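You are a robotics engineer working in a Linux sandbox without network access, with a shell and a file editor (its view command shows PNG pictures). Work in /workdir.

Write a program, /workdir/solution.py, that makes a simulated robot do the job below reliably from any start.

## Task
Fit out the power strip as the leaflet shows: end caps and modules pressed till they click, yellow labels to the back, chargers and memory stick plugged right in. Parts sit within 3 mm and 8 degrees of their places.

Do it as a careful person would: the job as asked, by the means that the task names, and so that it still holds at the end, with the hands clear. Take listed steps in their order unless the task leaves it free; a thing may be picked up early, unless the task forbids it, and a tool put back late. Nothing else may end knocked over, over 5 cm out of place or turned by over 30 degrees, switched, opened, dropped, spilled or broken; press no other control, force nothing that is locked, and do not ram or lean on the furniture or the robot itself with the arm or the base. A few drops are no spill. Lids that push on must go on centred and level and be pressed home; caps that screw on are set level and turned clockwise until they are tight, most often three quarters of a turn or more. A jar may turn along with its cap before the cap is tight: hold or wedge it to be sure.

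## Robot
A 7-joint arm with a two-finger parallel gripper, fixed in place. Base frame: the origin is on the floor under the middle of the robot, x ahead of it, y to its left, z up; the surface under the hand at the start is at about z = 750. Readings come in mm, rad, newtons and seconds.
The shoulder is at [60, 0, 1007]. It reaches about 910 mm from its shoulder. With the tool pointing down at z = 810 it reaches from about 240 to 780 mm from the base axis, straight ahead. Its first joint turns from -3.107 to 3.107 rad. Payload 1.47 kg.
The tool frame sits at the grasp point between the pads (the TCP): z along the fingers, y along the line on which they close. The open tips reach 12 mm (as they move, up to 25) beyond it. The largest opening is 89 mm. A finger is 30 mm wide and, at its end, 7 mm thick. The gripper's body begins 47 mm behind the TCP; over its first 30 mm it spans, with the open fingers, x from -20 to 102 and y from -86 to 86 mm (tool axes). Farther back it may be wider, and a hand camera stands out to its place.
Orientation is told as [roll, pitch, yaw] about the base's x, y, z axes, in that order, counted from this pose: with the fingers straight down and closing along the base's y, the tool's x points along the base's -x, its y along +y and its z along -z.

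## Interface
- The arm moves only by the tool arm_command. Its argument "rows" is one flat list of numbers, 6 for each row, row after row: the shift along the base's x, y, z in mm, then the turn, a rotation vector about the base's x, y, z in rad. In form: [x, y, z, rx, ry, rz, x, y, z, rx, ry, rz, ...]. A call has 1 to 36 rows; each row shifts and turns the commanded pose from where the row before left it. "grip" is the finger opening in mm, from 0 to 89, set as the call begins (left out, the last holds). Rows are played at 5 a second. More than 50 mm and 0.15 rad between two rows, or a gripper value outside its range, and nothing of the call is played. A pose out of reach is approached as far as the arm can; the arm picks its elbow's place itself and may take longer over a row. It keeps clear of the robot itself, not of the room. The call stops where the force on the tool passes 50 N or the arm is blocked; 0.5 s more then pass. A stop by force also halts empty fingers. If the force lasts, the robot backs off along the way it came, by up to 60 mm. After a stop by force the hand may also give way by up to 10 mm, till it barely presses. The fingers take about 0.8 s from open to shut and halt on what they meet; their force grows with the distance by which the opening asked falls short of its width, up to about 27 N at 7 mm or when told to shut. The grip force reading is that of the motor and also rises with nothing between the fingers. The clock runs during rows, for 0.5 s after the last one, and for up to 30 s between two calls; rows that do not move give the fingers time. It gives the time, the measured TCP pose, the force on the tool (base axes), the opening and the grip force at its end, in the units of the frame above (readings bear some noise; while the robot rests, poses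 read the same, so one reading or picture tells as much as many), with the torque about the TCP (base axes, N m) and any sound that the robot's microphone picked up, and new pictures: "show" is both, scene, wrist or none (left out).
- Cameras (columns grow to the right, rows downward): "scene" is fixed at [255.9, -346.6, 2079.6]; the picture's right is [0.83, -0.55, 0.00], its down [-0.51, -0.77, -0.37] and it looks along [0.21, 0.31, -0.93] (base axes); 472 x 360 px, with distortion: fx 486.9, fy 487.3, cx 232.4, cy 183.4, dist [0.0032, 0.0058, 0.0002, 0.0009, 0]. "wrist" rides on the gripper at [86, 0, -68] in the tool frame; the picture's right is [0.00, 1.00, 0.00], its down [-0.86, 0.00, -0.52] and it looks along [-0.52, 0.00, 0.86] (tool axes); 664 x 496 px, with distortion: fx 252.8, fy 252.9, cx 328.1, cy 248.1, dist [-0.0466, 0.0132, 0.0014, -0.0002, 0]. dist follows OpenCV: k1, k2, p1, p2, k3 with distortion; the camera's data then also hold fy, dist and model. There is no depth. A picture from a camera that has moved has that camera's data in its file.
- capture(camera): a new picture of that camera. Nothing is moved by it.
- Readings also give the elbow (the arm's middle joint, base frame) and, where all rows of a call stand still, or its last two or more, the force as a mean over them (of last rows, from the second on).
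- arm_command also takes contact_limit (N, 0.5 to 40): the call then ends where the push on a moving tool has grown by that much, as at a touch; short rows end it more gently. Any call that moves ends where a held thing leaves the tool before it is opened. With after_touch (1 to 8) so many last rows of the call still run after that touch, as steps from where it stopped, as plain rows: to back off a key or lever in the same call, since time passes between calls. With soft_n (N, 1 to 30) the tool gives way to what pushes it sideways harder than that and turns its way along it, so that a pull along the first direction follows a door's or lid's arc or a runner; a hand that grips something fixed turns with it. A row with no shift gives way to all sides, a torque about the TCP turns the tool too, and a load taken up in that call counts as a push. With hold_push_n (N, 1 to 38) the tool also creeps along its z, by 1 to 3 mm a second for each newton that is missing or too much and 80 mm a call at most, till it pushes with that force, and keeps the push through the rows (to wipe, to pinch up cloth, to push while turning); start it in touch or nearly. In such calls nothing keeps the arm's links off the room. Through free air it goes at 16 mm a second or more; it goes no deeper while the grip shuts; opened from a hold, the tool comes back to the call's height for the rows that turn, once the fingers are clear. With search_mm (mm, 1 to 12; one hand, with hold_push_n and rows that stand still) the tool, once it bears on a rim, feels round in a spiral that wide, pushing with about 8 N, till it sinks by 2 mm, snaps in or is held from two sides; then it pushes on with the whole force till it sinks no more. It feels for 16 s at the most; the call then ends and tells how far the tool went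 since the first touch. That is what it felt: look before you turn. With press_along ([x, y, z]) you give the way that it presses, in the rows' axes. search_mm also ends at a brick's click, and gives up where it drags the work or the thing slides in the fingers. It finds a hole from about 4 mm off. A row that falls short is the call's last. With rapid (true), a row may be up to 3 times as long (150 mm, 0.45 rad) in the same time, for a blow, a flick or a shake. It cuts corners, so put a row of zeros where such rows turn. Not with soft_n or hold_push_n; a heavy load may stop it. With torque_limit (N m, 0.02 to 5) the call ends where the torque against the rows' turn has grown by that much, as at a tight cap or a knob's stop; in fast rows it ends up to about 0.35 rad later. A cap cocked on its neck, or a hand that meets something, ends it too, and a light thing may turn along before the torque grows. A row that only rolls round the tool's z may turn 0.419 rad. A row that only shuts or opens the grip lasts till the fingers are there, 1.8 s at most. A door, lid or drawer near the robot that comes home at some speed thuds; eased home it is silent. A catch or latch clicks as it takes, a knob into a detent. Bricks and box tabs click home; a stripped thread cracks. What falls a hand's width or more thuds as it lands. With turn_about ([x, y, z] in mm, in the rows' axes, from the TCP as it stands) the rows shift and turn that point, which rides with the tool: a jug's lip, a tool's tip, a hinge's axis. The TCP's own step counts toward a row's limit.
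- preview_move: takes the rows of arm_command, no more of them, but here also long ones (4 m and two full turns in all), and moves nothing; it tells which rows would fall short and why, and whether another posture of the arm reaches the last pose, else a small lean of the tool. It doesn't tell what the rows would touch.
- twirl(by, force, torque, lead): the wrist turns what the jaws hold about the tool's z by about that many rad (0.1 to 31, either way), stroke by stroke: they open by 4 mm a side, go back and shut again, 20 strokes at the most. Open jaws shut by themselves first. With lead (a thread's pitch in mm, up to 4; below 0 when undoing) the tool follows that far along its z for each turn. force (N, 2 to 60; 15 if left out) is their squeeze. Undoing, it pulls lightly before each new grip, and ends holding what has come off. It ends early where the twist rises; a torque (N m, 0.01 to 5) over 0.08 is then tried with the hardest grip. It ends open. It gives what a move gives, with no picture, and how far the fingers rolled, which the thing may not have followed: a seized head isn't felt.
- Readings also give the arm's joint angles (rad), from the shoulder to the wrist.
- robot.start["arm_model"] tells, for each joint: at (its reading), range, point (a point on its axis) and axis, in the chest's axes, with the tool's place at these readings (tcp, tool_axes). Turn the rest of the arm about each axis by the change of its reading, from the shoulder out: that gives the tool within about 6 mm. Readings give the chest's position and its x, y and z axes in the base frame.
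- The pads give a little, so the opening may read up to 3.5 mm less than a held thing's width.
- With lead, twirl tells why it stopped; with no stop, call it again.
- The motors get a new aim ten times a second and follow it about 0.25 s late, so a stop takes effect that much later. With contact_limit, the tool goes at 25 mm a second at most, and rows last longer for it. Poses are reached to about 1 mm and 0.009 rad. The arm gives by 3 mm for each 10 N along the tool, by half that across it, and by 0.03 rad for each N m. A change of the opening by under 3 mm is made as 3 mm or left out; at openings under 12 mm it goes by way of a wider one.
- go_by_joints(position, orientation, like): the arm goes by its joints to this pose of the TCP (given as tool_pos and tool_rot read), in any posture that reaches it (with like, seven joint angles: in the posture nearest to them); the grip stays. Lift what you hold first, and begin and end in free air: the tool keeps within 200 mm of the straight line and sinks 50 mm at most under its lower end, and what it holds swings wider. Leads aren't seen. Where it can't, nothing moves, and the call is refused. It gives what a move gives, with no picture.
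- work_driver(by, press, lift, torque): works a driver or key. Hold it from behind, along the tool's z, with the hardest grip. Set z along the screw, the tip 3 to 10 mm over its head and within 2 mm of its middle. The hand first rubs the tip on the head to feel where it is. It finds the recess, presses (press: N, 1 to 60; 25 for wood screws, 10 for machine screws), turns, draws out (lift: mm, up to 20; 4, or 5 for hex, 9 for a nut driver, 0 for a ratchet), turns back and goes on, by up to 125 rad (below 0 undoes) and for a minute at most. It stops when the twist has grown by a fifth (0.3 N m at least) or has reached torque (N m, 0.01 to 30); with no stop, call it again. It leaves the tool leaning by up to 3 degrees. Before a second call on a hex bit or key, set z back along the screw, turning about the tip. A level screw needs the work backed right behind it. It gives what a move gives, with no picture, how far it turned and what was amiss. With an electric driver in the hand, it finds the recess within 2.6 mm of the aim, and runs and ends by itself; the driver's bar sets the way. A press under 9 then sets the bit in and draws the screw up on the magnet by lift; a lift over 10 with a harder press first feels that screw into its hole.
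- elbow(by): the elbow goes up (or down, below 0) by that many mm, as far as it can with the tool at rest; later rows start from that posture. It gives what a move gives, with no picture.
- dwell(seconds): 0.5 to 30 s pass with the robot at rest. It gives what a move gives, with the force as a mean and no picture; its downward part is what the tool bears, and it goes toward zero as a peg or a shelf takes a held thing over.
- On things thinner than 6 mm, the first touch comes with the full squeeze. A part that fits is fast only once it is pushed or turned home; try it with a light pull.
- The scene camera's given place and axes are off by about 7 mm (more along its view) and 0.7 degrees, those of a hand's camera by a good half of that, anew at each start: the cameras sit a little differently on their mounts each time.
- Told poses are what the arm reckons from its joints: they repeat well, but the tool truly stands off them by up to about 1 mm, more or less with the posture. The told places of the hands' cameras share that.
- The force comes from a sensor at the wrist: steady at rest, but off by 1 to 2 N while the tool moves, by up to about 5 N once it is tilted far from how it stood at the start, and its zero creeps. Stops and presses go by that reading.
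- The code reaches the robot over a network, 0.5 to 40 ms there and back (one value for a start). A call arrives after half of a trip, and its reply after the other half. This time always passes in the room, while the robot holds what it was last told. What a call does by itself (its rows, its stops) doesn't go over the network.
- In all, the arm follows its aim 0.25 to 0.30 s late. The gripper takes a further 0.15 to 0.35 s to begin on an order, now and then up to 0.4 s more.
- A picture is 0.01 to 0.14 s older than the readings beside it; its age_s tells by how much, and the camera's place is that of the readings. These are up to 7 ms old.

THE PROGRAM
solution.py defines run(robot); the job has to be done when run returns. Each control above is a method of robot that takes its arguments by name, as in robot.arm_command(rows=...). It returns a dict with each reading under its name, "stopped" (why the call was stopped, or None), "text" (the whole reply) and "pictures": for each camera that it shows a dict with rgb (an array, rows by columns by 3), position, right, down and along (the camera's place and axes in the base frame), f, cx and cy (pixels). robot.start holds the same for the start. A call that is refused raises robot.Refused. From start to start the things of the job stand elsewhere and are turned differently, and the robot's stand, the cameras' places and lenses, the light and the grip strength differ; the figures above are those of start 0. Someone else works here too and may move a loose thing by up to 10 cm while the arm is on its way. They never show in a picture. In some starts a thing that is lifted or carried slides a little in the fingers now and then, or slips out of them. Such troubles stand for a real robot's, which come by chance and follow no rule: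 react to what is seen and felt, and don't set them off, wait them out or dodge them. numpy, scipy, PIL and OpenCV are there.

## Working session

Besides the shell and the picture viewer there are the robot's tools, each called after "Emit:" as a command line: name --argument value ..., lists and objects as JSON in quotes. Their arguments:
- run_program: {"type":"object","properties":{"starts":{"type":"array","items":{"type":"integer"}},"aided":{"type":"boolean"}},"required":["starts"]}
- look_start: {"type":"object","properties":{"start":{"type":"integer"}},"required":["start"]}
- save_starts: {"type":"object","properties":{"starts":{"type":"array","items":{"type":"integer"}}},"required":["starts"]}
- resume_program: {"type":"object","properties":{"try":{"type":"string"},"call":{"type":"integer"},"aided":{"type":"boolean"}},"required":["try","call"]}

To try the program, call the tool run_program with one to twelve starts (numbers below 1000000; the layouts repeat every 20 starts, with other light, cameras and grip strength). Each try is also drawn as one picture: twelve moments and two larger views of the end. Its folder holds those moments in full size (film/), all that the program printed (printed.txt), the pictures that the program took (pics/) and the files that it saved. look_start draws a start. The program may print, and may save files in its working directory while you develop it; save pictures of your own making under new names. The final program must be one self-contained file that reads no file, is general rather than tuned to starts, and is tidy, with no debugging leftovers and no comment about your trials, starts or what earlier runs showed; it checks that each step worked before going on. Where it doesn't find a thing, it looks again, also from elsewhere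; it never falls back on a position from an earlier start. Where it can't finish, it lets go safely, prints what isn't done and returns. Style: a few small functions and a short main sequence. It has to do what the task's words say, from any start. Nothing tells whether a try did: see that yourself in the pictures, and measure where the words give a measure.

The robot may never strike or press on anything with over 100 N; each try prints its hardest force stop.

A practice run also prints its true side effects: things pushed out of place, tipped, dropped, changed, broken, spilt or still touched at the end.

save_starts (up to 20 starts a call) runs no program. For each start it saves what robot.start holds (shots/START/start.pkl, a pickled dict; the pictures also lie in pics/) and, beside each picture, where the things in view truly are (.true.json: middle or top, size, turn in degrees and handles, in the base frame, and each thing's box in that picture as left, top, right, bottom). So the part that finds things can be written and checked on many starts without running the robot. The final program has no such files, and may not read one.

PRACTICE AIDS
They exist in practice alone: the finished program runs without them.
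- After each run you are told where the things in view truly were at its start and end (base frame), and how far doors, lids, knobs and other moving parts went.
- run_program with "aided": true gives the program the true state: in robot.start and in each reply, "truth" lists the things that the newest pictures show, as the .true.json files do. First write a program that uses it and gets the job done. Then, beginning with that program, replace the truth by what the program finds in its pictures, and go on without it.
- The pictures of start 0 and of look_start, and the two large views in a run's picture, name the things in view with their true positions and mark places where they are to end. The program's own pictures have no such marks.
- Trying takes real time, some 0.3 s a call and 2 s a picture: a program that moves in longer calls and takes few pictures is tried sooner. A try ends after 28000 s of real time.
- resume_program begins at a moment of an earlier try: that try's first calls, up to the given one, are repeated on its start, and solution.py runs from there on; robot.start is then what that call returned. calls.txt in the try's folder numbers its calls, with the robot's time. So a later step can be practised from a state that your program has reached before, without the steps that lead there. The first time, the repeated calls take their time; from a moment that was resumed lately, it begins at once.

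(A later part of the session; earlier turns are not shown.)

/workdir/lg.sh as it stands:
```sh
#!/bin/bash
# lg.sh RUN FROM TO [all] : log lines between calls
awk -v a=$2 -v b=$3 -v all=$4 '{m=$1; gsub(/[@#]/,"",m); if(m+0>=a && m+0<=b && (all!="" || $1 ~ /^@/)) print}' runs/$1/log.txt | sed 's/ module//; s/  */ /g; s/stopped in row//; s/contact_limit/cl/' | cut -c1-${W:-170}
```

Emit:
run_program --starts '[142,143,145,146,149,150,151,156,140,141,147,154]' --aided true

```text
start 142: the program ran to its end; ended at 569 s after 348 calls; force stops 0; side effects: none; picture: runs/021_start142/film.png
truly, at the start (base frame, mm): power strip middle [520.0, 60.0, 771.0], turned -90.0 degrees; end cap middle [483.0, -222.0, 776.0], turned -109.0 degrees; end cap middle [465.0, -305.0, 776.0], turned -92.0 degrees; switch module middle [557.0, 379.0, 773.0], turned -91.0 degrees; white socket module middle [550.0, 301.0, 773.0], turned -101.0 degrees; orange socket module middle [563.0, 457.0, 773.0], turned -86.0 degrees; usb module middle [469.0, 356.0, 773.0], turned -98.0 degrees; network module middle [478.0, 466.0, 773.0], turned -90.0 degrees; video module middle [476.0, 297.0, 764.0], turned 82.0 degrees; blank module middle [474.0, 411.0, 773.0], turned -93.0 degrees; white charger middle [556.0, -295.0, 791.0], turned -102.0 degrees; black charger middle [572.0, -227.0, 791.0], turned -102.0 degrees; memory stick middle [541.0, -365.0, 791.0], turned -102.0 degrees; parts tray middle [537.0, 381.0, 755.0], turned -95.0 degrees; leaflet middle [794.0, 163.0, 883.0], turned -94.0 degrees
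truly, at the end (base frame, mm): power strip middle [520.0, 60.0, 771.0], turned -90.0 degrees; end cap middle [520.0, -71.0, 781.0], turned -90.0 degrees; end cap middle [520.0, 191.0, 781.0], turned -90.0 degrees; switch module middle [520.0, 152.0, 784.0], turned -90.0 degrees; white socket module middle [520.0, 106.0, 784.0], turned -90.0 degrees; orange socket module middle [520.0, 61.0, 784.0], turned -90.0 degrees; usb module middle [520.0, 26.0, 783.0], turned -90.0 degrees; network module middle [520.0, 3.0, 784.0], turned -90.0 degrees; video module middle [520.0, -21.0, 785.0], turned -90.0 degrees; blank module middle [520.0, -44.0, 784.0], turned -90.0 degrees; white charger middle [520.0, 106.0, 819.0], turned -90.0 degrees; black charger middle [520.0, 61.0, 820.0], turned -90.0 degrees; memory stick middle [520.0, 26.0, 819.0], turned -90.0 degrees; spray head middle [766.0, -186.0, 884.0], turned -71.0 degrees; leaflet middle [794.0, 163.0, 883.0], turned -94.0 degrees; spray trigger middle [776.0, -215.0, 960.0], turned to -0.0 degrees (shut 0.0, open 19.0)
truly, parts that move: spray trigger turns from 0 (shut) to 19 (open) degrees: -0 at the start, -0 to -0 on the way, -0 at the end; spray nozzle turns from 0 (shut) to 90 (open) degrees: 0 at the start, 0 to 0 on the way, 0 at the end
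The strip is fitted out.

start 143: the program ran to its end; ended at 670 s after 378 calls; force stops 0; side effects: none; picture: runs/021_start143/film.png
truly, at the start (base frame, mm): power strip middle [520.0, 60.0, 771.0], turned -90.0 degrees; end cap middle [518.0, -198.0, 776.0], turned -101.0 degrees; end cap middle [511.0, -282.0, 776.0], turned -84.0 degrees; switch module middle [585.0, 365.0, 773.0], turned -86.0 degrees; white socket module middle [585.0, 287.0, 773.0], turned -96.0 degrees; orange socket module middle [585.0, 443.0, 773.0], turned -81.0 degrees; usb module middle [500.0, 335.0, 773.0], turned -93.0 degrees; network module middle [500.0, 445.0, 773.0], turned -85.0 degrees; video module middle [404.0, 168.0, 760.0], turned -101.0 degrees; blank module middle [500.0, 390.0, 773.0], turned -88.0 degrees; white charger middle [600.0, -259.0, 791.0], turned -94.0 degrees; black charger middle [605.0, -189.0, 791.0], turned -94.0 degrees; memory stick middle [595.0, -331.0, 791.0], turned -94.0 degrees; parts tray middle [565.0, 365.0, 755.0], turned -90.0 degrees
truly, at the end (base frame, mm): power strip middle [520.0, 60.0, 771.0], turned -90.0 degrees; end cap middle [520.0, -71.0, 781.0], turned -90.0 degrees; end cap middle [520.0, 191.0, 781.0], turned -90.0 degrees; switch module middle [520.0, 152.0, 784.0], turned -90.0 degrees; white socket module middle [520.0, 106.0, 784.0], turned -90.0 degrees; orange socket module middle [520.0, 61.0, 784.0], turned -90.0 degrees; usb module middle [520.0, 26.0, 783.0], turned -89.0 degrees; network module middle [520.0, 3.0, 784.0], turned -90.0 degrees; video module middle [520.0, -21.0, 784.0], turned -90.0 degrees; blank module middle [520.0, -44.0, 784.0], turned -90.0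 degrees; white charger middle [520.0, 106.0, 819.0], turned -90.0 degrees; black charger middle [520.0, 61.0, 819.0], turned -90.0 degrees; memory stick middle [520.0, 26.0, 819.0], turned -90.0 degrees; spray head middle [766.0, -186.0, 884.0], turned -71.0 degrees; leaflet middle [794.0, 172.0, 883.0], turned -86.0 degrees; spray trigger middle [776.0, -215.0, 960.0], turned to -0.0 degrees (shut 0.0, open 19.0)
truly, parts that move: spray trigger turns from 0 (shut) to 19 (open) degrees: -0 at the start, -0 to -0 on the way, -0 at the end; spray nozzle turns from 0 (shut) to 90 (open) degrees: 0 at the start, 0 to 0 on the way, 0 at the end
video module: the fingers missed it; looking again
The strip is fitted out.

start 145: the program ran to its end; ended at 586 s after 378 calls; force stops 0; side effects: none; picture: runs/021_start145/film.png
truly, at the start (base frame, mm): power strip middle [570.0, 110.0, 771.0], turned -90.0 degrees; end cap middle [513.0, -149.0, 776.0], turned -91.0 degrees; end cap middle [523.0, -233.0, 776.0], turned -74.0 degrees; switch module middle [635.0, 415.0, 773.0], turned -86.0 degrees; white socket module middle [635.0, 337.0, 773.0], turned -96.0 degrees; orange socket module middle [635.0, 493.0, 773.0], turned -81.0 degrees; usb module middle [550.0, 385.0, 773.0], turned -93.0 degrees; network module middle [550.0, 495.0, 773.0], turned -85.0 degrees; video module middle [440.0, 218.0, 760.0], turned -75.0 degrees; blank module middle [550.0, 440.0, 773.0], turned -88.0 degrees; white charger middle [606.0, -194.0, 791.0], turned -84.0 degrees; black charger middle [598.0, -124.0, 791.0], turned -84.0 degrees; memory stick middle [614.0, -265.0, 791.0], turned -84.0 degrees
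truly, at the end (base frame, mm): power strip middle [570.0, 110.0, 771.0], turned -90.0 degrees; end cap middle [570.0, -21.0, 781.0], turned -90.0 degrees; end cap middle [570.0, 241.0, 781.0], turned -90.0 degrees; switch module middle [570.0, 202.0, 784.0], turned -90.0 degrees; white socket module middle [570.0, 156.0, 784.0], turned -90.0 degrees; orange socket module middle [570.0, 111.0, 784.0], turned -90.0 degrees; usb module middle [570.0, 76.0, 783.0], turned -90.0 degrees; network module middle [570.0, 53.0, 784.0], turned -90.0 degrees; video module middle [570.0, 29.0, 784.0], turned -90.0 degrees; blank module middle [570.0, 6.0, 784.0], turned -90.0 degrees; white charger middle [570.0, 157.0, 819.0], turned -90.0 degrees; black charger middle [570.0, 111.0, 819.0], turned -90.0 degrees; memory stick middle [570.0, 76.0, 818.0], turned -90.0 degrees; spray head middle [816.0, -136.0, 884.0], turned -71.0 degrees; parts tray middle [581.0, -197.0, 763.0], turned -84.0 degrees; spray bottle middle [814.0, -131.0, 850.0], turned -71.0 degrees
The strip is fitted out.

start 146: the program ran to its end; ended at 578 s after 349 calls; force stops 0; side effects: none; picture: runs/021_start146/film.png
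truly, at the start (base frame, mm): power strip middle [520.0, 110.0, 771.0], turned -90.0 degrees; end cap middle [520.0, -131.0, 776.0], turned -99.0 degrees; end cap middle [517.0, -216.0, 776.0], turned -82.0 degrees; switch module middle [585.0, 415.0, 773.0], turned -86.0 degrees; white socket module middle [585.0, 337.0, 773.0], turned -96.0 degrees; orange socket module middle [585.0, 493.0, 773.0], turned -81.0 degrees; usb module middle [500.0, 385.0, 773.0], turned -93.0 degrees; network module middle [500.0, 495.0, 773.0], turned -85.0 degrees; video module middle [422.0, 226.0, 760.0], turned 83.0 degrees; blank module middle [500.0, 440.0, 773.0], turned -88.0 degrees; white charger middle [605.0, -189.0, 791.0], turned -92.0 degrees; black charger middle [608.0, -120.0, 791.0], turned -92.0 degrees; memory stick middle [602.0, -261.0, 791.0], turned -92.0 degrees; spray head middle [766.0, -136.0, 884.0], turned -71.0 degrees; parts tray middle [580.0, -189.0, 763.0], turned -92.0 degrees; spray trigger middle [776.0, -165.0, 960.0], turned to -0.0 degrees (shut 0.0, open 19.0)
truly, at the end (base frame, mm): power strip middle [520.0, 110.0, 771.0], turned -90.0 degrees; end cap middle [520.0, -21.0, 781.0], turned -90.0 degrees; end cap middle [520.0, 241.0, 781.0], turned -90.0 degrees; switch module middle [520.0, 202.0, 784.0], turned -90.0 degrees; white socket module middle [520.0, 157.0, 784.0], turned -90.0 degrees; orange socket module middle [520.0, 111.0, 784.0], turned -90.0 degrees; usb module middle [520.0, 76.0, 783.0], turned -90.0 degrees; network module middle [520.0, 53.0, 784.0], turned -90.0 degrees; video module middle [520.0, 30.0, 784.0], turned -90.0 degrees; blank module middle [520.0, 6.0, 784.0], turned -90.0 degrees; white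 charger middle [520.0, 157.0, 819.0], turned -90.0 degrees; black charger middle [520.0, 110.0, 819.0], turned -90.0 degrees; memory stick middle [521.0, 76.0, 818.0], turned -90.0 degrees; spray head middle [766.0, -136.0, 884.0], turned -71.0 degrees; leaflet middle [790.0, 177.0, 883.0], turned -91.0 degrees; parts tray middle [580.0, -189.0, 763.0], turned -92.0 degrees
truly, parts that move: spray trigger turns from 0 (shut) to 19 (open) degrees: -0 at the start, -0 to -0 on the way, -0 at the end; spray nozzle turns from 0 (shut) to 90 (open) degrees: 0 at the start, 0 to 0 on the way, 0 at the end
The strip is fitted out.

start 149: the program ran to its end; ended at 568 s after 361 calls; force stops 0; side effects: none; picture: runs/021_start149/film.png
truly, at the start (base frame, mm): power strip middle [540.0, -30.0, 771.0], turned -99.0 degrees; end cap middle [509.0, -300.0, 776.0], turned -109.0 degrees; end cap middle [491.0, -383.0, 776.0], turned -92.0 degrees; switch module middle [561.0, 311.0, 773.0], turned -76.0 degrees; white socket module middle [575.0, 235.0, 773.0], turned -86.0 degrees; orange socket module middle [547.0, 388.0, 773.0], turned -70.0 degrees; usb module middle [483.0, 266.0, 773.0], turned -83.0 degrees; network module middle [463.0, 375.0, 773.0], turned -75.0 degrees; video module middle [414.0, 178.0, 760.0], turned 0.0 degrees; blank module middle [473.0, 320.0, 773.0], turned -78.0 degrees; white charger middle [583.0, -371.0, 791.0], turned -102.0 degrees; black charger middle [597.0, -303.0, 791.0], turned -102.0 degrees; memory stick middle [568.0, -442.0, 791.0], turned -102.0 degrees; parts tray middle [541.0, 308.0, 755.0], turned -79.0 degrees
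truly, at the end (base frame, mm): power strip middle [540.0, -30.0, 771.0], turned -100.0 degrees; end cap middle [518.0, -159.0, 781.0], turned -100.0 degrees; end cap middle [562.0, 99.0, 781.0], turned -100.0 degrees; switch module middle [555.0, 61.0, 784.0], turned -100.0 degrees; white socket module middle [548.0, 16.0, 784.0], turned -100.0 degrees; orange socket module middle [540.0, -29.0, 784.0], turned -100.0 degrees; usb module middle [535.0, -63.0, 783.0], turned -100.0 degrees; network module middle [531.0, -86.0, 784.0], turned -100.0 degrees; video module middle [527.0, -109.0, 784.0], turned -100.0 degrees; blank module middle [523.0, -132.0, 783.0], turned -100.0 degrees; white charger middle [548.0, 16.0, 820.0], turned -100.0 degrees; black charger middle [540.0, -29.0, 819.0], turned -100.0 degrees; memory stick middle [535.0, -63.0, 818.0], turned -100.0 degrees; spray head middle [766.0, -286.0, 884.0], turned -71.0 degrees; leaflet middle [812.0, 22.0, 883.0], turned -87.0 degrees; spray trigger middle [776.0, -315.0, 960.0], turned to -0.0 degrees (shut 0.0, open 19.0)
truly, parts that move: spray trigger turns from 0 (shut) to 19 (open) degrees: -0 at the start, -0 to -0 on the way, -0 at the end; spray nozzle turns from 0 (shut) to 90 (open) degrees: 0 at the start, 0 to 0 on the way, 0 at the end
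The strip is fitted out.

start 150: the program ran to its end; ended at 635 s after 395 calls; force stops 0; side effects: none; picture: runs/021_start150/film.png
truly, at the start (base frame, mm): power strip middle [570.0, 110.0, 771.0], turned -90.0 degrees; end cap middle [543.0, -143.0, 776.0], turned -113.0 degrees; end cap middle [519.0, -225.0, 776.0], turned -96.0 degrees; switch module middle [635.0, 415.0, 773.0], turned -86.0 degrees; white socket module middle [635.0, 337.0, 773.0], turned -96.0 degrees; orange socket module middle [635.0, 493.0, 773.0], turned -81.0 degrees; usb module middle [550.0, 385.0, 773.0], turned -93.0 degrees; network module middle [550.0, 495.0, 773.0], turned -85.0 degrees; video module middle [450.0, 176.0, 760.0], turned -62.0 degrees; blank module middle [550.0, 440.0, 773.0], turned -88.0 degrees; white charger middle [611.0, -220.0, 791.0], turned -106.0 degrees; black charger middle [631.0, -153.0, 791.0], turned -106.0 degrees; memory stick middle [592.0, -289.0, 791.0], turned -106.0 degrees; spray head middle [816.0, -136.0, 884.0], turned -71.0 degrees; parts tray middle [587.0, -213.0, 763.0], turned -106.0 degrees; spray trigger middle [826.0, -165.0, 960.0], turned to -0.0 degrees (shut 0.0, open 19.0)
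truly, at the end (base frame, mm): power strip middle [570.0, 110.0, 771.0], turned -90.0 degrees; end cap middle [570.0, 241.0, 781.0], turned -90.0 degrees; end cap middle [570.0, -21.0, 781.0], turned -90.0 degrees; switch module middle [570.0, 202.0, 784.0], turned -90.0 degrees; white socket module middle [570.0, 156.0, 784.0], turned -90.0 degrees; orange socket module middle [570.0, 111.0, 784.0], turned -90.0 degrees; usb module middle [570.0, 76.0, 784.0], turned -90.0 degrees; network module middle [570.0, 53.0, 784.0], turned -90.0 degrees; video module middle [570.0, 29.0, 784.0], turned -90.0 degrees; blank module middle [570.0, 6.0, 784.0], turned -90.0 degrees; white charger middle [570.0, 157.0, 819.0], turned -90.0 degrees; black charger middle [570.0, 111.0, 819.0], turned -90.0 degrees; memory stick middle [571.0, 76.0, 820.0], turned -90.0 degrees; spray head middle [816.0, -136.0, 884.0], turned -71.0 degrees; leaflet middle [877.0, 167.0, 883.0], turned -100.0 degrees; spray bottle middle [814.0, -131.0, 850.0], turned -71.0 degrees
truly, parts that move: spray trigger turns from 0 (shut) to 19 (open) degrees: -0 at the start, -0 to -0 on the way, -0 at the end
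right end cap: the fingers missed it; looking again
The strip is fitted out.

start 151: the program ran to its end; ended at 628 s after 363 calls; force stops 0; side effects: none; picture: runs/021_start151/film.png
truly, at the start (base frame, mm): power strip middle [547.0, 0.0, 771.0], turned 101.0 degrees; end cap middle [511.0, -244.0, 776.0], turned -101.0 degrees; end cap middle [505.0, -329.0, 776.0], turned -84.0 degrees; switch module middle [585.0, 315.0, 773.0], turned -86.0 degrees; white socket module middle [585.0, 237.0, 773.0], turned -96.0 degrees; orange socket module middle [585.0, 393.0, 773.0], turned -81.0 degrees; usb module middle [500.0, 285.0, 773.0], turned -93.0 degrees; network module middle [500.0, 395.0, 773.0], turned -85.0 degrees; video module middle [421.0, 242.0, 760.0], turned -174.0 degrees; blank module middle [500.0, 340.0, 773.0], turned -88.0 degrees; white charger middle [594.0, -306.0, 791.0], turned -94.0 degrees; black charger middle [599.0, -236.0, 791.0], turned -94.0 degrees; memory stick middle [589.0, -377.0, 791.0], turned -94.0 degrees; parts tray middle [565.0, 315.0, 755.0], turned -90.0 degrees
truly, at the end (base frame, mm): power strip middle [547.0, 0.0, 771.0], turned 101.0 degrees; end cap middle [522.0, 129.0, 781.0], turned 101.0 degrees; end cap middle [571.0, -129.0, 781.0], turned 101.0 degrees; switch module middle [564.0, -91.0, 784.0], turned 101.0 degrees; white socket module middle [555.0, -46.0, 784.0], turned 101.0 degrees; orange socket module middle [547.0, -1.0, 784.0], turned 101.0 degrees; usb module middle [541.0, 33.0, 783.0], turned 101.0 degrees; network module middle [536.0, 56.0, 785.0], turned 101.0 degrees; video module middle [532.0, 79.0, 784.0], turned 101.0 degrees; blank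 module middle [528.0, 102.0, 784.0], turned 101.0 degrees; white charger middle [555.0, -46.0, 819.0], turned 101.0 degrees; black charger middle [547.0, -1.0, 819.0], turned 101.0 degrees; memory stick middle [541.0, 33.0, 818.0], turned 101.0 degrees; leaflet middle [799.0, 73.0, 883.0], turned -89.0 degrees; spray head middle [766.0, -236.0, 884.0], turned -71.0 degrees; parts tray middle [565.0, 315.0, 755.0], turned -90.0 degrees
truly, parts that move: spray trigger turns from 0 (shut) to 19 (open) degrees: -0 at the start, -0 to -0 on the way, -0 at the end; spray nozzle turns from 0 (shut) to 90 (open) degrees: 0 at the start, 0 to 0 on the way, 0 at the end
The strip is fitted out.

start 156: the program ran to its end; ended at 596 s after 376 calls; force stops 0; side effects: none; picture: runs/021_start156/film.png
truly, at the start (base frame, mm): power strip middle [620.0, -40.0, 771.0], turned -90.0 degrees; end cap middle [599.0, -330.0, 776.0], turned -104.0 degrees; end cap middle [588.0, -414.0, 776.0], turned -87.0 degrees; switch module middle [685.0, 265.0, 773.0], turned -86.0 degrees; white socket module middle [685.0, 187.0, 773.0], turned -96.0 degrees; orange socket module middle [685.0, 343.0, 773.0], turned -81.0 degrees; usb module middle [600.0, 235.0, 773.0], turned -93.0 degrees; network module middle [600.0, 345.0, 773.0], turned -85.0 degrees; video module middle [535.0, 78.0, 760.0], turned 5.0 degrees; blank module middle [600.0, 290.0, 773.0], turned -88.0 degrees; white charger middle [678.0, -396.0, 791.0], turned -97.0 degrees; black charger middle [687.0, -326.0, 791.0], turned -97.0 degrees; memory stick middle [669.0, -467.0, 791.0], turned -97.0 degrees; parts tray middle [665.0, 265.0, 755.0], turned -90.0 degrees
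truly, at the end (base frame, mm): power strip middle [620.0, -40.0, 771.0], turned -90.0 degrees; end cap middle [620.0, 91.0, 781.0], turned -90.0 degrees; end cap middle [620.0, -171.0, 781.0], turned -90.0 degrees; switch module middle [620.0, 52.0, 784.0], turned -90.0 degrees; white socket module middle [620.0, 6.0, 784.0], turned -90.0 degrees; orange socket module middle [620.0, -39.0, 784.0], turned -90.0 degrees; usb module middle [620.0, -74.0, 783.0], turned -90.0 degrees; network module middle [620.0, -97.0, 784.0], turned -90.0 degrees; video module middle [620.0, -121.0, 784.0], turned -90.0 degrees; blank module middle [620.0, -144.0, 783.0], turned -90.0 degrees; white charger middle [620.0, 7.0, 819.0], turned -90.0 degrees; black charger middle [620.0, -40.0, 819.0], turned -90.0 degrees; memory stick middle [620.0, -74.0, 818.0], turned 91.0 degrees; spray head middle [866.0, -286.0, 884.0], turned -71.0 degrees; spray trigger middle [876.0, -315.0, 960.0], turned to -0.0 degrees (shut 0.0, open 19.0); spray bottle middle [864.0, -281.0, 850.0], turned -71.0 degrees
truly, parts that move: spray trigger turns from 0 (shut) to 19 (open) degrees: -0 at the start, -0 to -0 on the way, -0 at the end; spray nozzle turns from 0 (shut) to 90 (open) degrees: 0 at the start, 0 to 0 on the way, 0 at the end
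The strip is fitted out.

start 140: the program ran to its end; ended at 646 s after 394 calls; force stops 0; side effects: none; picture: runs/021_start140/film.png
truly, at the start (base frame, mm): power strip middle [586.0, 2.0, 771.0], turned -81.0 degrees; end cap middle [566.0, -240.0, 776.0], turned -97.0 degrees; end cap middle [566.0, -325.0, 776.0], turned -80.0 degrees; switch module middle [619.0, 327.0, 773.0], turned -80.0 degrees; white socket module middle [627.0, 249.0, 773.0], turned -90.0 degrees; orange socket module middle [610.0, 404.0, 773.0], turned -75.0 degrees; usb module middle [538.0, 288.0, 773.0], turned -87.0 degrees; network module middle [526.0, 397.0, 773.0], turned -79.0 degrees; video module middle [562.0, 229.0, 764.0], turned -104.0 degrees; blank module middle [532.0, 343.0, 773.0], turned -82.0 degrees; white charger middle [653.0, -295.0, 791.0], turned -90.0 degrees; black charger middle [653.0, -225.0, 791.0], turned -90.0 degrees; memory stick middle [653.0, -367.0, 791.0], turned -90.0 degrees; parts tray middle [599.0, 325.0, 755.0], turned -84.0 degrees
truly, at the end (base frame, mm): power strip middle [586.0, 2.0, 771.0], turned -81.0 degrees; end cap middle [564.0, 131.0, 781.0], turned -80.0 degrees; end cap middle [608.0, -127.0, 781.0], turned -81.0 degrees; switch module middle [571.0, 93.0, 784.0], turned -81.0 degrees; white socket module middle [578.0, 48.0, 784.0], turned -80.0 degrees; orange socket module middle [586.0, 3.0, 784.0], turned -81.0 degrees; usb module middle [592.0, -31.0, 783.0], turned -80.0 degrees; network module middle [596.0, -54.0, 784.0], turned -81.0 degrees; video module middle [599.0, -77.0, 784.0], turned -81.0 degrees; blank module middle [603.0, -100.0, 784.0], turned -81.0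 degrees; white charger middle [578.0, 48.0, 819.0], turned -80.0 degrees; black charger middle [586.0, 3.0, 820.0], turned -81.0 degrees; memory stick middle [592.0, -31.0, 818.0], turned -80.0 degrees; spray head middle [816.0, -236.0, 884.0], turned -71.0 degrees; spray trigger middle [826.0, -265.0, 960.0], turned to -0.0 degrees (shut 0.0, open 19.0); leaflet middle [861.0, 98.0, 883.0], turned -83.0 degrees
truly, parts that move: spray trigger turns from 0 (shut) to 19 (open) degrees: -0 at the start, -0 to -0 on the way, -0 at the end; spray nozzle turns from 0 (shut) to 90 (open) degrees: 0 at the start, 0 to 0 on the way, 0 at the end
blank module: there is no way to take hold of it; looking again
The strip is fitted out.

start 141: the program ran to its end; ended at 755 s after 355 calls; force stops 0; side effects: rail switch is still touched; picture: runs/021_start141/film.png
truly, at the start (base frame, mm): power strip middle [620.0, 60.0, 771.0], turned -90.0 degrees; end cap middle [585.0, -225.0, 776.0], turned -84.0 degrees; end cap middle [604.0, -308.0, 776.0], turned -67.0 degrees; switch module middle [685.0, 365.0, 773.0], turned -86.0 degrees; white socket module middle [685.0, 287.0, 773.0], turned -96.0 degrees; orange socket module middle [685.0, 443.0, 773.0], turned -81.0 degrees; usb module middle [600.0, 335.0, 773.0], turned -93.0 degrees; network module middle [600.0, 445.0, 773.0], turned -85.0 degrees; video module middle [526.0, 155.0, 760.0], turned 17.0 degrees; blank module middle [600.0, 390.0, 773.0], turned -88.0 degrees; white charger middle [682.0, -259.0, 791.0], turned -77.0 degrees; black charger middle [667.0, -191.0, 791.0], turned -77.0 degrees; memory stick middle [699.0, -329.0, 791.0], turned -77.0 degrees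; parts tray middle [658.0, -265.0, 763.0], turned -77.0 degrees
truly, at the end (base frame, mm): power strip middle [620.0, 60.0, 771.0], turned -90.0 degrees; end cap middle [620.0, 191.0, 781.0], turned -90.0 degrees; end cap middle [620.0, -71.0, 781.0], turned -90.0 degrees; switch module middle [620.0, 152.0, 784.0], turned -90.0 degrees; white socket module middle [685.0, 287.0, 773.0], turned -96.0 degrees; orange socket module middle [685.0, 443.0, 773.0], turned -81.0 degrees; usb module middle [600.0, 335.0, 773.0], turned -93.0 degrees; network module middle [600.0, 445.0, 773.0], turned -85.0 degrees; video module middle [526.0, 155.0, 760.0], turned 17.0 degrees; blank module middle [600.0, 390.0, 773.0], turned -88.0 degrees; white charger middle [682.0, -259.0, 791.0], turned -77.0 degrees; black charger middle [667.0, -191.0, 791.0], turned -77.0 degrees; memory stick middle [699.0, -329.0, 791.0], turned -77.0 degrees; parts tray middle [665.0, 365.0, 755.0], turned -90.0 degrees; leaflet middle [902.0, 150.0, 883.0], turned -88.0 degrees; spray bottle middle [864.0, -181.0, 850.0], turned -71.0 degrees
truly, parts that move: spray nozzle turns from 0 (shut) to 90 (open) degrees: 0 at the start, 0 to 0 on the way, 0 at the end
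switch module: stopped in row 2: the held thing left the tool; the commanded pose is now the measured one; looking again
switch module: stopped in row 1: the held thing left the tool; the commanded pose is now the measured one; looking again
switch module: stopped in row 2: the held thing left the tool; the commanded pose is now the measured one; looking again
switch module: stopped in row 2: the held thing left the tool; the commanded pose is now the measured one; looking again
switch module: stopped in row 2: the held thing left the tool; the commanded pose is now the measured one; looking again
switch module: stopped in row 2: the held thing left the tool; the commanded pose is now the measured one; looking again
switch module: stopped in row 2: the held thing left the tool; the commanded pose is now the measured one; looking again
switch module: stopped in row 2: the held thing left the tool; the commanded pose is now the measured one; looking again
switch module: stopped in row 2: the held thing left the tool; the commanded pose is now the measured one; looking again
    ^^^^^^^^^^^^^^^^^^^^^^^^^^^^^^^
RuntimeError: dev limit

start 147: the program ran to its end; ended at 575 s after 353 calls; force stops 0; side effects: none; picture: runs/021_start147/film.png
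truly, at the start (base frame, mm): power strip middle [520.0, 10.0, 771.0], turned -90.0 degrees; end cap middle [484.0, -272.0, 776.0], turned -104.0 degrees; end cap middle [473.0, -356.0, 776.0], turned -87.0 degrees; switch module middle [585.0, 315.0, 773.0], turned -86.0 degrees; white socket module middle [585.0, 237.0, 773.0], turned -96.0 degrees; orange socket module middle [585.0, 393.0, 773.0], turned -81.0 degrees; usb module middle [500.0, 285.0, 773.0], turned -93.0 degrees; network module middle [500.0, 395.0, 773.0], turned -85.0 degrees; video module middle [382.0, 255.0, 760.0], turned 150.0 degrees; blank module middle [500.0, 340.0, 773.0], turned -88.0 degrees; white charger middle [563.0, -337.0, 791.0], turned -97.0 degrees; black charger middle [572.0, -268.0, 791.0], turned -97.0 degrees; memory stick middle [554.0, -409.0, 791.0], turned -97.0 degrees; spray head middle [766.0, -236.0, 884.0], turned -71.0 degrees; spray trigger middle [776.0, -265.0, 960.0], turned to -0.0 degrees (shut 0.0, open 19.0); spray nozzle middle [783.0, -287.0, 995.0], turned to 0.0 degrees (shut 0.0, open 90.0)
truly, at the end (base frame, mm): power strip middle [520.0, 10.0, 771.0], turned -90.0 degrees; end cap middle [520.0, -121.0, 781.0], turned -90.0 degrees; end cap middle [520.0, 141.0, 781.0], turned -90.0 degrees; switch module middle [520.0, 102.0, 784.0], turned -90.0 degrees; white socket module middle [520.0, 57.0, 784.0], turned -90.0 degrees; orange socket module middle [520.0, 11.0, 784.0], turned -90.0 degrees; usb module middle [520.0, -24.0, 783.0], turned -90.0 degrees; network module middle [520.0, -47.0, 784.0], turned -90.0 degrees; video module middle [520.0, -70.0, 784.0], turned -90.0 degrees; blank module middle [520.0, -94.0, 784.0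], turned -90.0 degrees; white charger middle [520.0, 57.0, 819.0], turned -90.0 degrees; black charger middle [520.0, 11.0, 819.0], turned -90.0 degrees; memory stick middle [520.0, -24.0, 818.0], turned -90.0 degrees; spray head middle [766.0, -236.0, 884.0], turned -71.0 degrees; leaflet middle [817.0, 68.0, 883.0], turned -97.0 degrees; spray trigger middle [776.0, -265.0, 960.0], turned to -0.0 degrees (shut 0.0, open 19.0)
truly, parts that move: spray trigger turns from 0 (shut) to 19 (open) degrees: -0 at the start, -0 to -0 on the way, -0 at the end; spray nozzle turns from 0 (shut) to 90 (open) degrees: 0 at the start, 0 to 0 on the way, 0 at the end
The strip is fitted out.

start 154: the program ran to its end; ended at 566 s after 361 calls; force stops 0; side effects: none; picture: runs/021_start154/film.png
truly, at the start (base frame, mm): power strip middle [570.0, 60.0, 771.0], turned -90.0 degrees; end cap middle [507.0, -211.0, 776.0], turned -91.0 degrees; end cap middle [515.0, -296.0, 776.0], turned -74.0 degrees; switch module middle [635.0, 365.0, 773.0], turned -86.0 degrees; white socket module middle [635.0, 287.0, 773.0], turned -96.0 degrees; orange socket module middle [635.0, 443.0, 773.0], turned -81.0 degrees; usb module middle [550.0, 335.0, 773.0], turned -93.0 degrees; network module middle [550.0, 445.0, 773.0], turned -85.0 degrees; video module middle [431.0, 311.0, 760.0], turned 160.0 degrees; blank module middle [550.0, 390.0, 773.0], turned -88.0 degrees; white charger middle [599.0, -257.0, 791.0], turned -84.0 degrees; black charger middle [592.0, -187.0, 791.0], turned -84.0 degrees; memory stick middle [606.0, -329.0, 791.0], turned -84.0 degrees
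truly, at the end (base frame, mm): power strip middle [570.0, 60.0, 771.0], turned -90.0 degrees; end cap middle [570.0, -71.0, 780.0], turned -90.0 degrees; end cap middle [570.0, 191.0, 781.0], turned -90.0 degrees; switch module middle [570.0, 152.0, 784.0], turned -90.0 degrees; white socket module middle [570.0, 106.0, 784.0], turned -90.0 degrees; orange socket module middle [570.0, 61.0, 784.0], turned -90.0 degrees; usb module middle [570.0, 26.0, 783.0], turned -90.0 degrees; network module middle [570.0, 3.0, 784.0], turned -90.0 degrees; video module middle [570.0, -21.0, 784.0], turned -90.0 degrees; blank module middle [570.0, -44.0, 784.0], turned -90.0 degrees; white charger middle [570.0, 106.0, 819.0], turned -90.0 degrees; black charger middle [570.0, 61.0, 819.0], turned -90.0 degrees; memory stick middle [570.0, 27.0, 819.0], turned -90.0 degrees; spray head middle [816.0, -186.0, 884.0], turned -71.0 degrees; spray bottle middle [814.0, -181.0, 850.0], turned -71.0 degrees; leaflet middle [863.0, 171.0, 883.0], turned -89.0 degrees
truly, parts that move: spray trigger turns from 0 (shut) to 19 (open) degrees: -0 at the start, -0 to -0 on the way, -0 at the end
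The strip is fitted out.
```

```bash
cd /workdir && W=200 ./lg.sh 021_start141 58 84 all | grep -v "found [^s]"; W=200 ./lg.sh 021_start141 85 260 | grep -E " switch|TROUBLE| strip" | head -30
```

```text
 #58 t129 p[619.7, -78.2, 849.1] r[0.0, -0.025, 1.569] F[0.0, -0.2, 0.3] op 88.8 {'grip': 89.0} 
@59 check right end cap 0.9 [ 1.72 -0.48 0.92] at [618.7 -71.4 780.3] yaw -90 tilt 0 ERR [-1.3 -0.4 -0.7] dyaw -0.0 ttilt 0
 #60 t136 p[685.1, 365.2, 856.2] r[0.0, 0.173, -1.506] F[0.1, -0.2, 0.5] op 88.8 
@61 not at its place switch 0.67 at [684.4 364.4 772.6] yaw -86 tilt 0 ERR [-0.6 -0.6 -0.4] dyaw -0.4 ttilt 0
@61 close switch 0.67 at [684.5 364.2 771.8] yaw -86 tilt 0 ERR [-0.5 -0.8 -1.2] dyaw -0.3 ttilt 0
@61 grasp switch seat w 45 tcp [-2.24 0. 54.47] z [-0.17 0. -0.98] x [-0.98 0. 0.17]
 #62 t139 p[684.0, 366.9, 856.2] r[0.0, 0.173, -1.506] F[-0.3, 0.0, 0.3] op 54.8 {'grip': 55.0} 
 #63 t142 p[684.1, 366.2, 805.5] r[0.0, 0.173, -1.506] F[0.1, -0.1, 0.5] op 54.8 {'cl': 5} 
 #64 t144 p[684.2, 366.3, 805.8] r[0.0, 0.173, -1.506] F[0.2, -0.2, 0.8] op 44.8 {'grip': 0.0} 
 #65 t146 p[684.1, 366.6, 831.3] r[0.0, 0.173, -1.506] F[0.1, -0.3, 0.1] op 44.8 {'cl': 25} 
 #66 t147 p[683.8, 366.1, 865.7] r[0.0, 0.173, -1.506] F[0.0, -0.4, 0.1] op 44.8 
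 #67 t149 p[619.9, 154.9, 872.0] r[0.0, 0.169, -1.573] F[0.2, -0.1, 0.1] op 44.8 
@68 held switch 0.65 at [619.7 152.9 838.8] yaw -90 tilt 0 ERR [-0.3 -0.1 -0.2] dyaw -0.1 ttilt 0 moved [ 0.45 -0.17 -0.72] [ 0.04 0.51 -0.03]
@68 track strip 0.92 0.92 [ 0.31 -0.93 0.06] 0.01
 #69 t150 p[619.2, 154.1, 869.0] r[0.0, 0.171, -1.573] F[0.0, -0.4, -0.2] op 44.8 {'cl': 8} 
 #70 t152 p[619.6, 154.7, 853.5] r[0.007, 0.166, -1.562] F[0.0, -0.2, 0.2] op 44.8 {'cl': 8} 
 #71 t154 p[619.6, 154.1, 818.1] r[0.007, 0.166, -1.562] F[0.0, -0.5, 0.1] op 44.8 {'cl': 5} 
@71 inserted switch False over seat 1.12 room 0.93
 #72 t156 p[619.7, 154.5, 818.3] r[0.007, 0.166, -1.562] F[0.1, -0.2, 0.4] op 54.8 {'grip': 54.8} 
 #73 t157 p[620.1, 154.2, 863.8] r[0.0, 0.162, -1.566] F[0.2, -0.4, 0.0] op 54.8 
 #74 t159 p[619.9, 154.5, 863.3] r[0.0, 0.162, -1.566] F[-0.1, -0.4, 0.3] op 88.8 {'grip': 89.0} 
@75 check switch 0.76 [-0.59 0.47 1.26] at [619.9 152.7 785.1] yaw -89 tilt 0 ERR [-0.1 0.7 0.1] dyaw 0.6 ttilt 0
 #76 t162 p[619.5, 152.2, 856.8] r[0.002, 0.002, -3.14] F[0.0, -0.3, 0.4] op 88.8 
 #77 t165 p[619.6, 152.0, 856.8] r[0.002, 0.002, -3.14] F[0.0, -0.3, 0.4] op 27.6 {'grip': 27.799999999999997} 
 #78 t166 p[620.2, 151.9, 836.0] r[0.002, 0.002, -3.14] F[0.1, 0.0, 0.4] op 27.6 {'cl': 8} 
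 #79 t167 p[619.6, 151.8, 828.6] r[0.002, 0.0, -3.14] F[-0.3, -0.2, 0.9] op 27.6 {'cl': 5} [' 2: TOUCH']
 #80 t168 p[620.1, 152.0, 828.5] r[0.002, 0.003, -3.14] F[-1.1, -0.5, 4.8] op 27.6 
 #81 t169 p[620.1, 152.1, 828.4] r[0.0, 0.002, -3.14] F[-3.3, -0.6, 9.5] op 27.6 
 #82 t170 p[620.1, 152.2, 828.3] r[0.002, 0.003, -3.14] F[-4.3, -1.5, 13.8] op 28.4 
 #83 t171 p[620.1, 152.4, 828.1] r[0.002, 0.003, -3.14] F[-6.9, -2.4, 18.7] op 28.8 
 #84 t173 p[620.2, 151.8, 826.7] r[0.004, 0.005, -3.14] F[-6.6, -2.6, 21.5] op 30.0 ['heard: snap']
@85 TROUBLE  2: the held thing left the tool; the commanded pose is now the measured one
@105 strip 0.92 [618.96 58.19 749.21]
@105 found switch 0.86 at [619.6 151.8 783.4] yaw -90 tilt 0 ERR [-0.4 -0.2 -0.6] dyaw 0.2 ttilt 0
@114 TROUBLE  1: the held thing left the tool; the commanded pose is now the measured one
@134 strip 0.87 [619.38 58.97 749.13]
@134 found switch 0.84 at [619.5 151.8 783.2] yaw -90 tilt 0 ERR [-0.5 -0.2 -0.8] dyaw 0.2 ttilt 0
@151 TROUBLE  2: the held thing left the tool; the commanded pose is now the measured one
@171 strip 0.87 [618.8 59.27 749.02]
@171 found switch 0.85 at [619.6 151.8 783. ] yaw -90 tilt 0 ERR [-0.4 -0.2 -1. ] dyaw 0.0 ttilt 0
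@185 TROUBLE  2: the held thing left the tool; the commanded pose is now the measured one
@205 strip 0.9 [618.82 57.92 749.02]
@205 found switch 0.86 at [619.3 151.8 783. ] yaw -90 tilt 1 ERR [-0.7 -0.2 -1. ] dyaw 0.2 ttilt 0
@219 TROUBLE  2: the held thing left the tool; the commanded pose is now the measured one
@239 strip 0.93 [619.05 57.81 749.15]
@239 found switch 0.87 at [619.8 151.9 783.6] yaw -90 tilt 0 ERR [-0.2 -0.1 -0.4] dyaw 0.1 ttilt 0
@253 TROUBLE  2: the held thing left the tool; the commanded pose is now the measured one
```

```bash
cd /workdir && for s in 143 150 140; do n=$(grep TROUBLE runs/021_start$s/log.txt | head -1 | cut -d' ' -f1 | tr -d @); echo "== $s $n"; W=190 ./lg.sh 021_start$s $((n-8)) $n all | grep -v "found" ; W=190 ./lg.sh 021_start$s $((n+1)) $((n+23)) | grep -E "video|blank|cap"; done
```

```text
== 143 179
 #171 t307 p[516.3, -3.3, 815.7] r[-0.005, -0.037, -1.562] F[0.3, 0.0, 0.0] op 54.8 {'grip': 55.1} 
 #172 t308 p[516.6, -2.5, 861.0] r[-0.005, -0.037, -1.562] F[0.2, -0.1, -0.1] op 54.8 
 #173 t310 p[516.6, -2.6, 860.9] r[-0.005, -0.037, -1.562] F[0.1, -0.2, 0.0] op 88.8 {'grip': 89.0} 
@174 check network 0.77 [-0.58 0.34 0.16] at [519.9 3.3 784.1] yaw -89 tilt 0 ERR [-0.1 0.3 0.1] dyaw 0.8 ttilt 1
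 #175 t317 p[401.9, 152.1, 831.4] r[-0.005, -0.089, 1.398] F[0.1, -0.1, 0.1] op 88.8 
@176 close video 0.82 at [402.9 168.3 759.7] yaw -100 tilt 85 ERR [-1.1 0.3 -0.3] dyaw 0.6 ttilt 85
@176 grasp video [393.99 343.89 758.52] w 40 tcp [19.52 -0. 8. ] z [-1. 0. -0.] x [ 0. -0. -1.]
 #177 t319 p[399.8, 155.8, 831.1] r[0.0, -0.082, 1.391] F[0.1, -0.1, 0.0] op 50.0 {'grip': 50.0} 
 #178 t322 p[401.0, 154.7, 777.9] r[0.002, -0.082, 1.389] F[-0.1, -0.1, 0.0] op 50.0 {'cl': 5} 
 #179 t324 p[401.0, 154.7, 778.0] r[0.002, -0.082, 1.386] F[-0.1, 0.1, 0.1] op 0.0 {'grip': 0.0} 
@179 TROUBLE the fingers missed it
@198 found video 0.85 at [342.3 167.6 760.3] yaw -100 tilt 87 ERR [-0.7 -1.4 0.3] dyaw 0.0 ttilt 85
@198 found blank 0.68 at [498.1 388.8 770.6] yaw -86 tilt 0 ERR [-1.9 -1.2 -2.4] dyaw 1.7 ttilt 0
@201 close video 0.89 at [342.2 168.8 760.3] yaw -100 tilt 87 ERR [-0.8 -0.2 0.3] dyaw 0.1 ttilt 85
@201 grasp video [382.86 406.85 758.52] w 40 tcp [19.52 -0. 8. ] z [-1. 0. -0.] x [ 0. -0. -1.]
== 150 49
 #41 t88 p[568.9, 246.7, 804.2] r[-0.005, -0.019, -1.576] F[0.2, 0.0, -0.1] op 68.5 {'grip': 68.0} 
 #42 t89 p[568.5, 246.9, 849.0] r[-0.003, -0.018, -1.576] F[0.2, -0.1, -0.2] op 68.5 
 #43 t91 p[568.5, 246.9, 848.9] r[-0.003, -0.018, -1.576] F[0.3, 0.0, -0.3] op 88.7 {'grip': 89.0} 
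@44 check left end cap 0.76 [-0.68 -1.13 2.47] at [568.8 242.5 782.5] yaw -90 tilt 0 ERR [-1.2 1.5 1.5] dyaw -0.2 ttilt 0
 #45 t98 p[520.9, -231.0, 851.1] r[0.003, 0.0, 1.461] F[0.2, 0.1, -0.3] op 88.7 
@46 close right end cap 0.89 at [ 519.9 -224.6 775.1] yaw -96 tilt 0 ERR [ 0.9 0.4 -0.9] dyaw -0.3 ttilt 0
@46 grasp right end cap seat w 57 tcp [ 6.2 -0. 47.05] z [-0. 0. -1.] x [ 1. -0. -0.]
 #47 t100 p[519.9, -230.5, 851.1] r[0.003, 0.0, 1.462] F[0.3, -0.1, -0.2] op 66.7 {'grip': 67.0} 
 #48 t103 p[518.8, -230.5, 799.5] r[0.003, 0.0, 1.462] F[0.3, 0.1, -0.1] op 66.7 {'cl': 5} 
 #49 t105 p[518.8, -230.5, 799.5] r[0.0, 0.002, 1.463] F[0.2, -0.2, -0.3] op 0.0 {'grip': 0.0} 
@49 TROUBLE the fingers missed it
@68 found right end cap 0.99 at [ 561.5 -143.7 775.1] yaw -68 tilt 1 ERR [ 0.5 0.3 -0.9] dyaw -0.2 ttilt 0
@68 found blank 0.89 at [551.1 440.9 771.5] yaw -88 tilt 0 ERR [ 1.1 0.9 -1.5] dyaw 0.0 ttilt 0
@68 found video 0.8 at [449.8 177.1 759.8] yaw -63 tilt 85 ERR [-0.2 1.1 -0.2] dyaw -1.0 ttilt 85
@70 close right end cap 1.0 at [ 560.8 -143.3 775.7] yaw -68 tilt 1 ERR [-0.2 0.7 -0.3] dyaw -0.3 ttilt 0
@70 grasp right end cap seat w 57 tcp [ 0.2 -0. 58.05] z [-0. 0. -1.] x [ 1. -0. -0.]
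== 140 258
 #250 t414 p[600.0, -83.4, 817.0] r[-0.014, -0.028, 1.742] F[6.5, -1.0, 0.2] op 44.9 
 #251 t415 p[600.1, -83.4, 817.0] r[-0.014, -0.028, 1.742] F[4.9, -0.3, 0.8] op 44.9 
 #252 t416 p[600.1, -83.4, 817.0] r[-0.012, -0.028, 1.742] F[4.9, -0.5, 0.9] op 44.9 
@252 inserted video True over seat -1.1 room 1.77
 #253 t418 p[600.1, -83.4, 817.0] r[-0.012, -0.028, 1.74] F[0.5, 0.2, 0.0] op 54.7 {'grip': 54.9} 
 #254 t419 p[597.6, -82.5, 860.4] r[0.0, -0.035, 1.739] F[0.4, -0.2, -0.2] op 54.7 
 #255 t421 p[598.1, -82.4, 860.4] r[-0.002, -0.035, 1.739] F[0.6, -0.2, -0.1] op 88.8 {'grip': 89.0} 
@256 check video 0.8 [ 0.58 -0.13 -0.32] at [599.1 -78.5 782. ] yaw -80 tilt 0 ERR [-0.9 -0.5 -2. ] dyaw 0.2 ttilt 2
 #257 t423 p[597.6, -82.8, 1030.2] r[-0.002, -0.037, 1.745] F[0.5, 0.1, 0.0] op 88.8 
 #258 t425 p[430.1, 0.2, 1029.8] r[-0.002, 0.003, -3.14] F[0.4, 0.0, 0.0] op 88.8 {'position': [430, 0, 1030], 'orientation': [0, 0, 3.141592653589793], 'like': [0, 0, 0, 2, 0, 1.2, 0]} 
@258 TROUBLE there is no way to take hold of it
@276 found blank 0.71 at [531.8 341.7 770.2] yaw -81 tilt 0 ERR [-0.2 -1.3 -2.8] dyaw 0.8 ttilt 0
@278 not at its place blank 0.68 at [531.8 341.7 770.2] yaw -81 tilt 0 ERR [-0.2 -1.3 -2.8] dyaw 0.8 ttilt 0
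@278 close blank 0.68 at [532.3 340.7 770. ] yaw -82 tilt 1 ERR [ 0.3 -2.3 -3. ] dyaw 0.4 ttilt 0
@278 grasp blank seat w 45 tcp [-0.15 0. 50. ] z [ 0. 0. -1.] x [-1. 0. -0.]
```

```bash
cd /workdir && grep -E "blank|found" runs/021_start140/log.txt | head -20 | cut -c1-170; cat t_sc.py | head -30
```

```text
@24 found left end cap 0.9 at [ 569.2 -242.1  775.8] yaw -97 tilt 0 ERR [ 3.2 -2.1 -0.2] dyaw 0.3 ttilt 0
@24 found right end cap 0.87 at [ 568.8 -326.   777.2] yaw -79 tilt 0 ERR [ 2.8 -1.   1.2] dyaw 0.6 ttilt 0
@24 found white socket module 0.75 at [627.  248.5 770.6] yaw -90 tilt 0 ERR [ 0.  -0.5 -2.4] dyaw 0.4 ttilt 0
@24 found usb module 0.72 at [538.3 286.7 770.4] yaw -86 tilt 0 ERR [ 0.3 -1.3 -2.6] dyaw 0.7 ttilt 0
@24 found blank module 0.69 at [531.3 341.7 770.1] yaw -81 tilt 0 ERR [-0.7 -1.3 -2.9] dyaw 0.7 ttilt 0
@24 found network module 0.66 at [525.3 396.3 770.5] yaw -79 tilt 0 ERR [-0.7 -0.7 -2.5] dyaw 0.5 ttilt 0
@24 found orange socket module 0.64 at [611.  404.2 770.8] yaw -75 tilt 0 ERR [ 1.   0.2 -2.2] dyaw -0.3 ttilt 0
@24 found video module 0.71 at [561.4 228.1 761.2] yaw 77 tilt 85 ERR [-0.6 -0.9 -2.8] dyaw -179.5 ttilt 85
@24 found memory stick 0.6 at [ 654.7 -367.8  792. ] yaw -84 tilt 0 ERR [ 1.7 -0.8  1. ] dyaw 5.5 ttilt 0
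@24 found switch module 0.54 at [619.2 326.5 771.6] yaw -80 tilt 0 ERR [ 0.2 -0.5 -1.4] dyaw -0.0 ttilt 0
@24 found white charger 0.53 at [ 652.7 -296.   790.3] yaw -89 tilt 0 ERR [-0.3 -1.  -0.7] dyaw 1.0 ttilt 0
@24 found black charger 0.48 at [527.3 346.8 790.6] yaw -173 tilt 0 ERR [-125.7  571.8   -0.4] dyaw -82.7 ttilt 0
@276 found memory stick 0.75 at [ 655.5 -368.3  791.1] yaw -89 tilt 0 ERR [ 2.5 -1.3  0.1] dyaw 0.6 ttilt 0
@276 found white charger 0.74 at [ 654.  -296.   789.8] yaw -89 tilt 0 ERR [ 1.  -1.  -1.2] dyaw 1.4 ttilt 0
@276 found blank module 0.71 at [531.8 341.7 770.2] yaw -81 tilt 0 ERR [-0.2 -1.3 -2.8] dyaw 0.8 ttilt 0
@276 found black charger 0.58 at [ 654.7 -225.1  790.9] yaw -90 tilt 0 ERR [ 1.7 -0.1 -0.1] dyaw 0.0 ttilt 0
@278 not at its place blank module 0.68 at [531.8 341.7 770.2] yaw -81 tilt 0 ERR [-0.2 -1.3 -2.8] dyaw 0.8 ttilt 0
@278 close blank module 0.68 at [532.3 340.7 770. ] yaw -82 tilt 1 ERR [ 0.3 -2.3 -3. ] dyaw 0.4 ttilt 0
@278 grasp blank module seat w 45 tcp [-0.15  0.   50.  ] z [ 0.  0. -1.] x [-1.  0. -0.]
@285 held blank module 0.67 at [ 603.6 -100.3  836.6] yaw -80 tilt 2 ERR [ 0.6 -1.3 -2.4] dyaw -0.1 ttilt 1 moved [ 1.19  0.34 -0.52] [ 0.08  2.08 -0.02]
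import re,sys,glob,collections,numpy as np
for kind in ('close','held','check','track strip','strip'):
    R=collections.defaultdict(list)
    for f in sorted(sum([glob.glob(f'runs/{r}_start*/log.txt') for r in sys.argv[1:]],[])):
        for l in open(f):
            m=re.match(rf'@(\d+) {kind} ?(\D*?) (?:[\d.]+ )?([\d.]+) (at|\[)',l)
            if m:
                e=re.search(r'ERR \[([^\]]*)\]',l); e=np.linalg.norm(np.array(e[1].split(),float)) if e else 0
                R[m[2]].append((float(m[3]),f.split('/')[1][-3:]+'@'+m[1]+('!' if e>6 else '')))
    print(kind)
    for k,v in R.items():
        v.sort(); print(f'  {k[:12]:12s} med {np.median([a for a,_ in v]):.2f}',' '.join(f'{a:.2f}({b})' for a,b in v[:3]))
```

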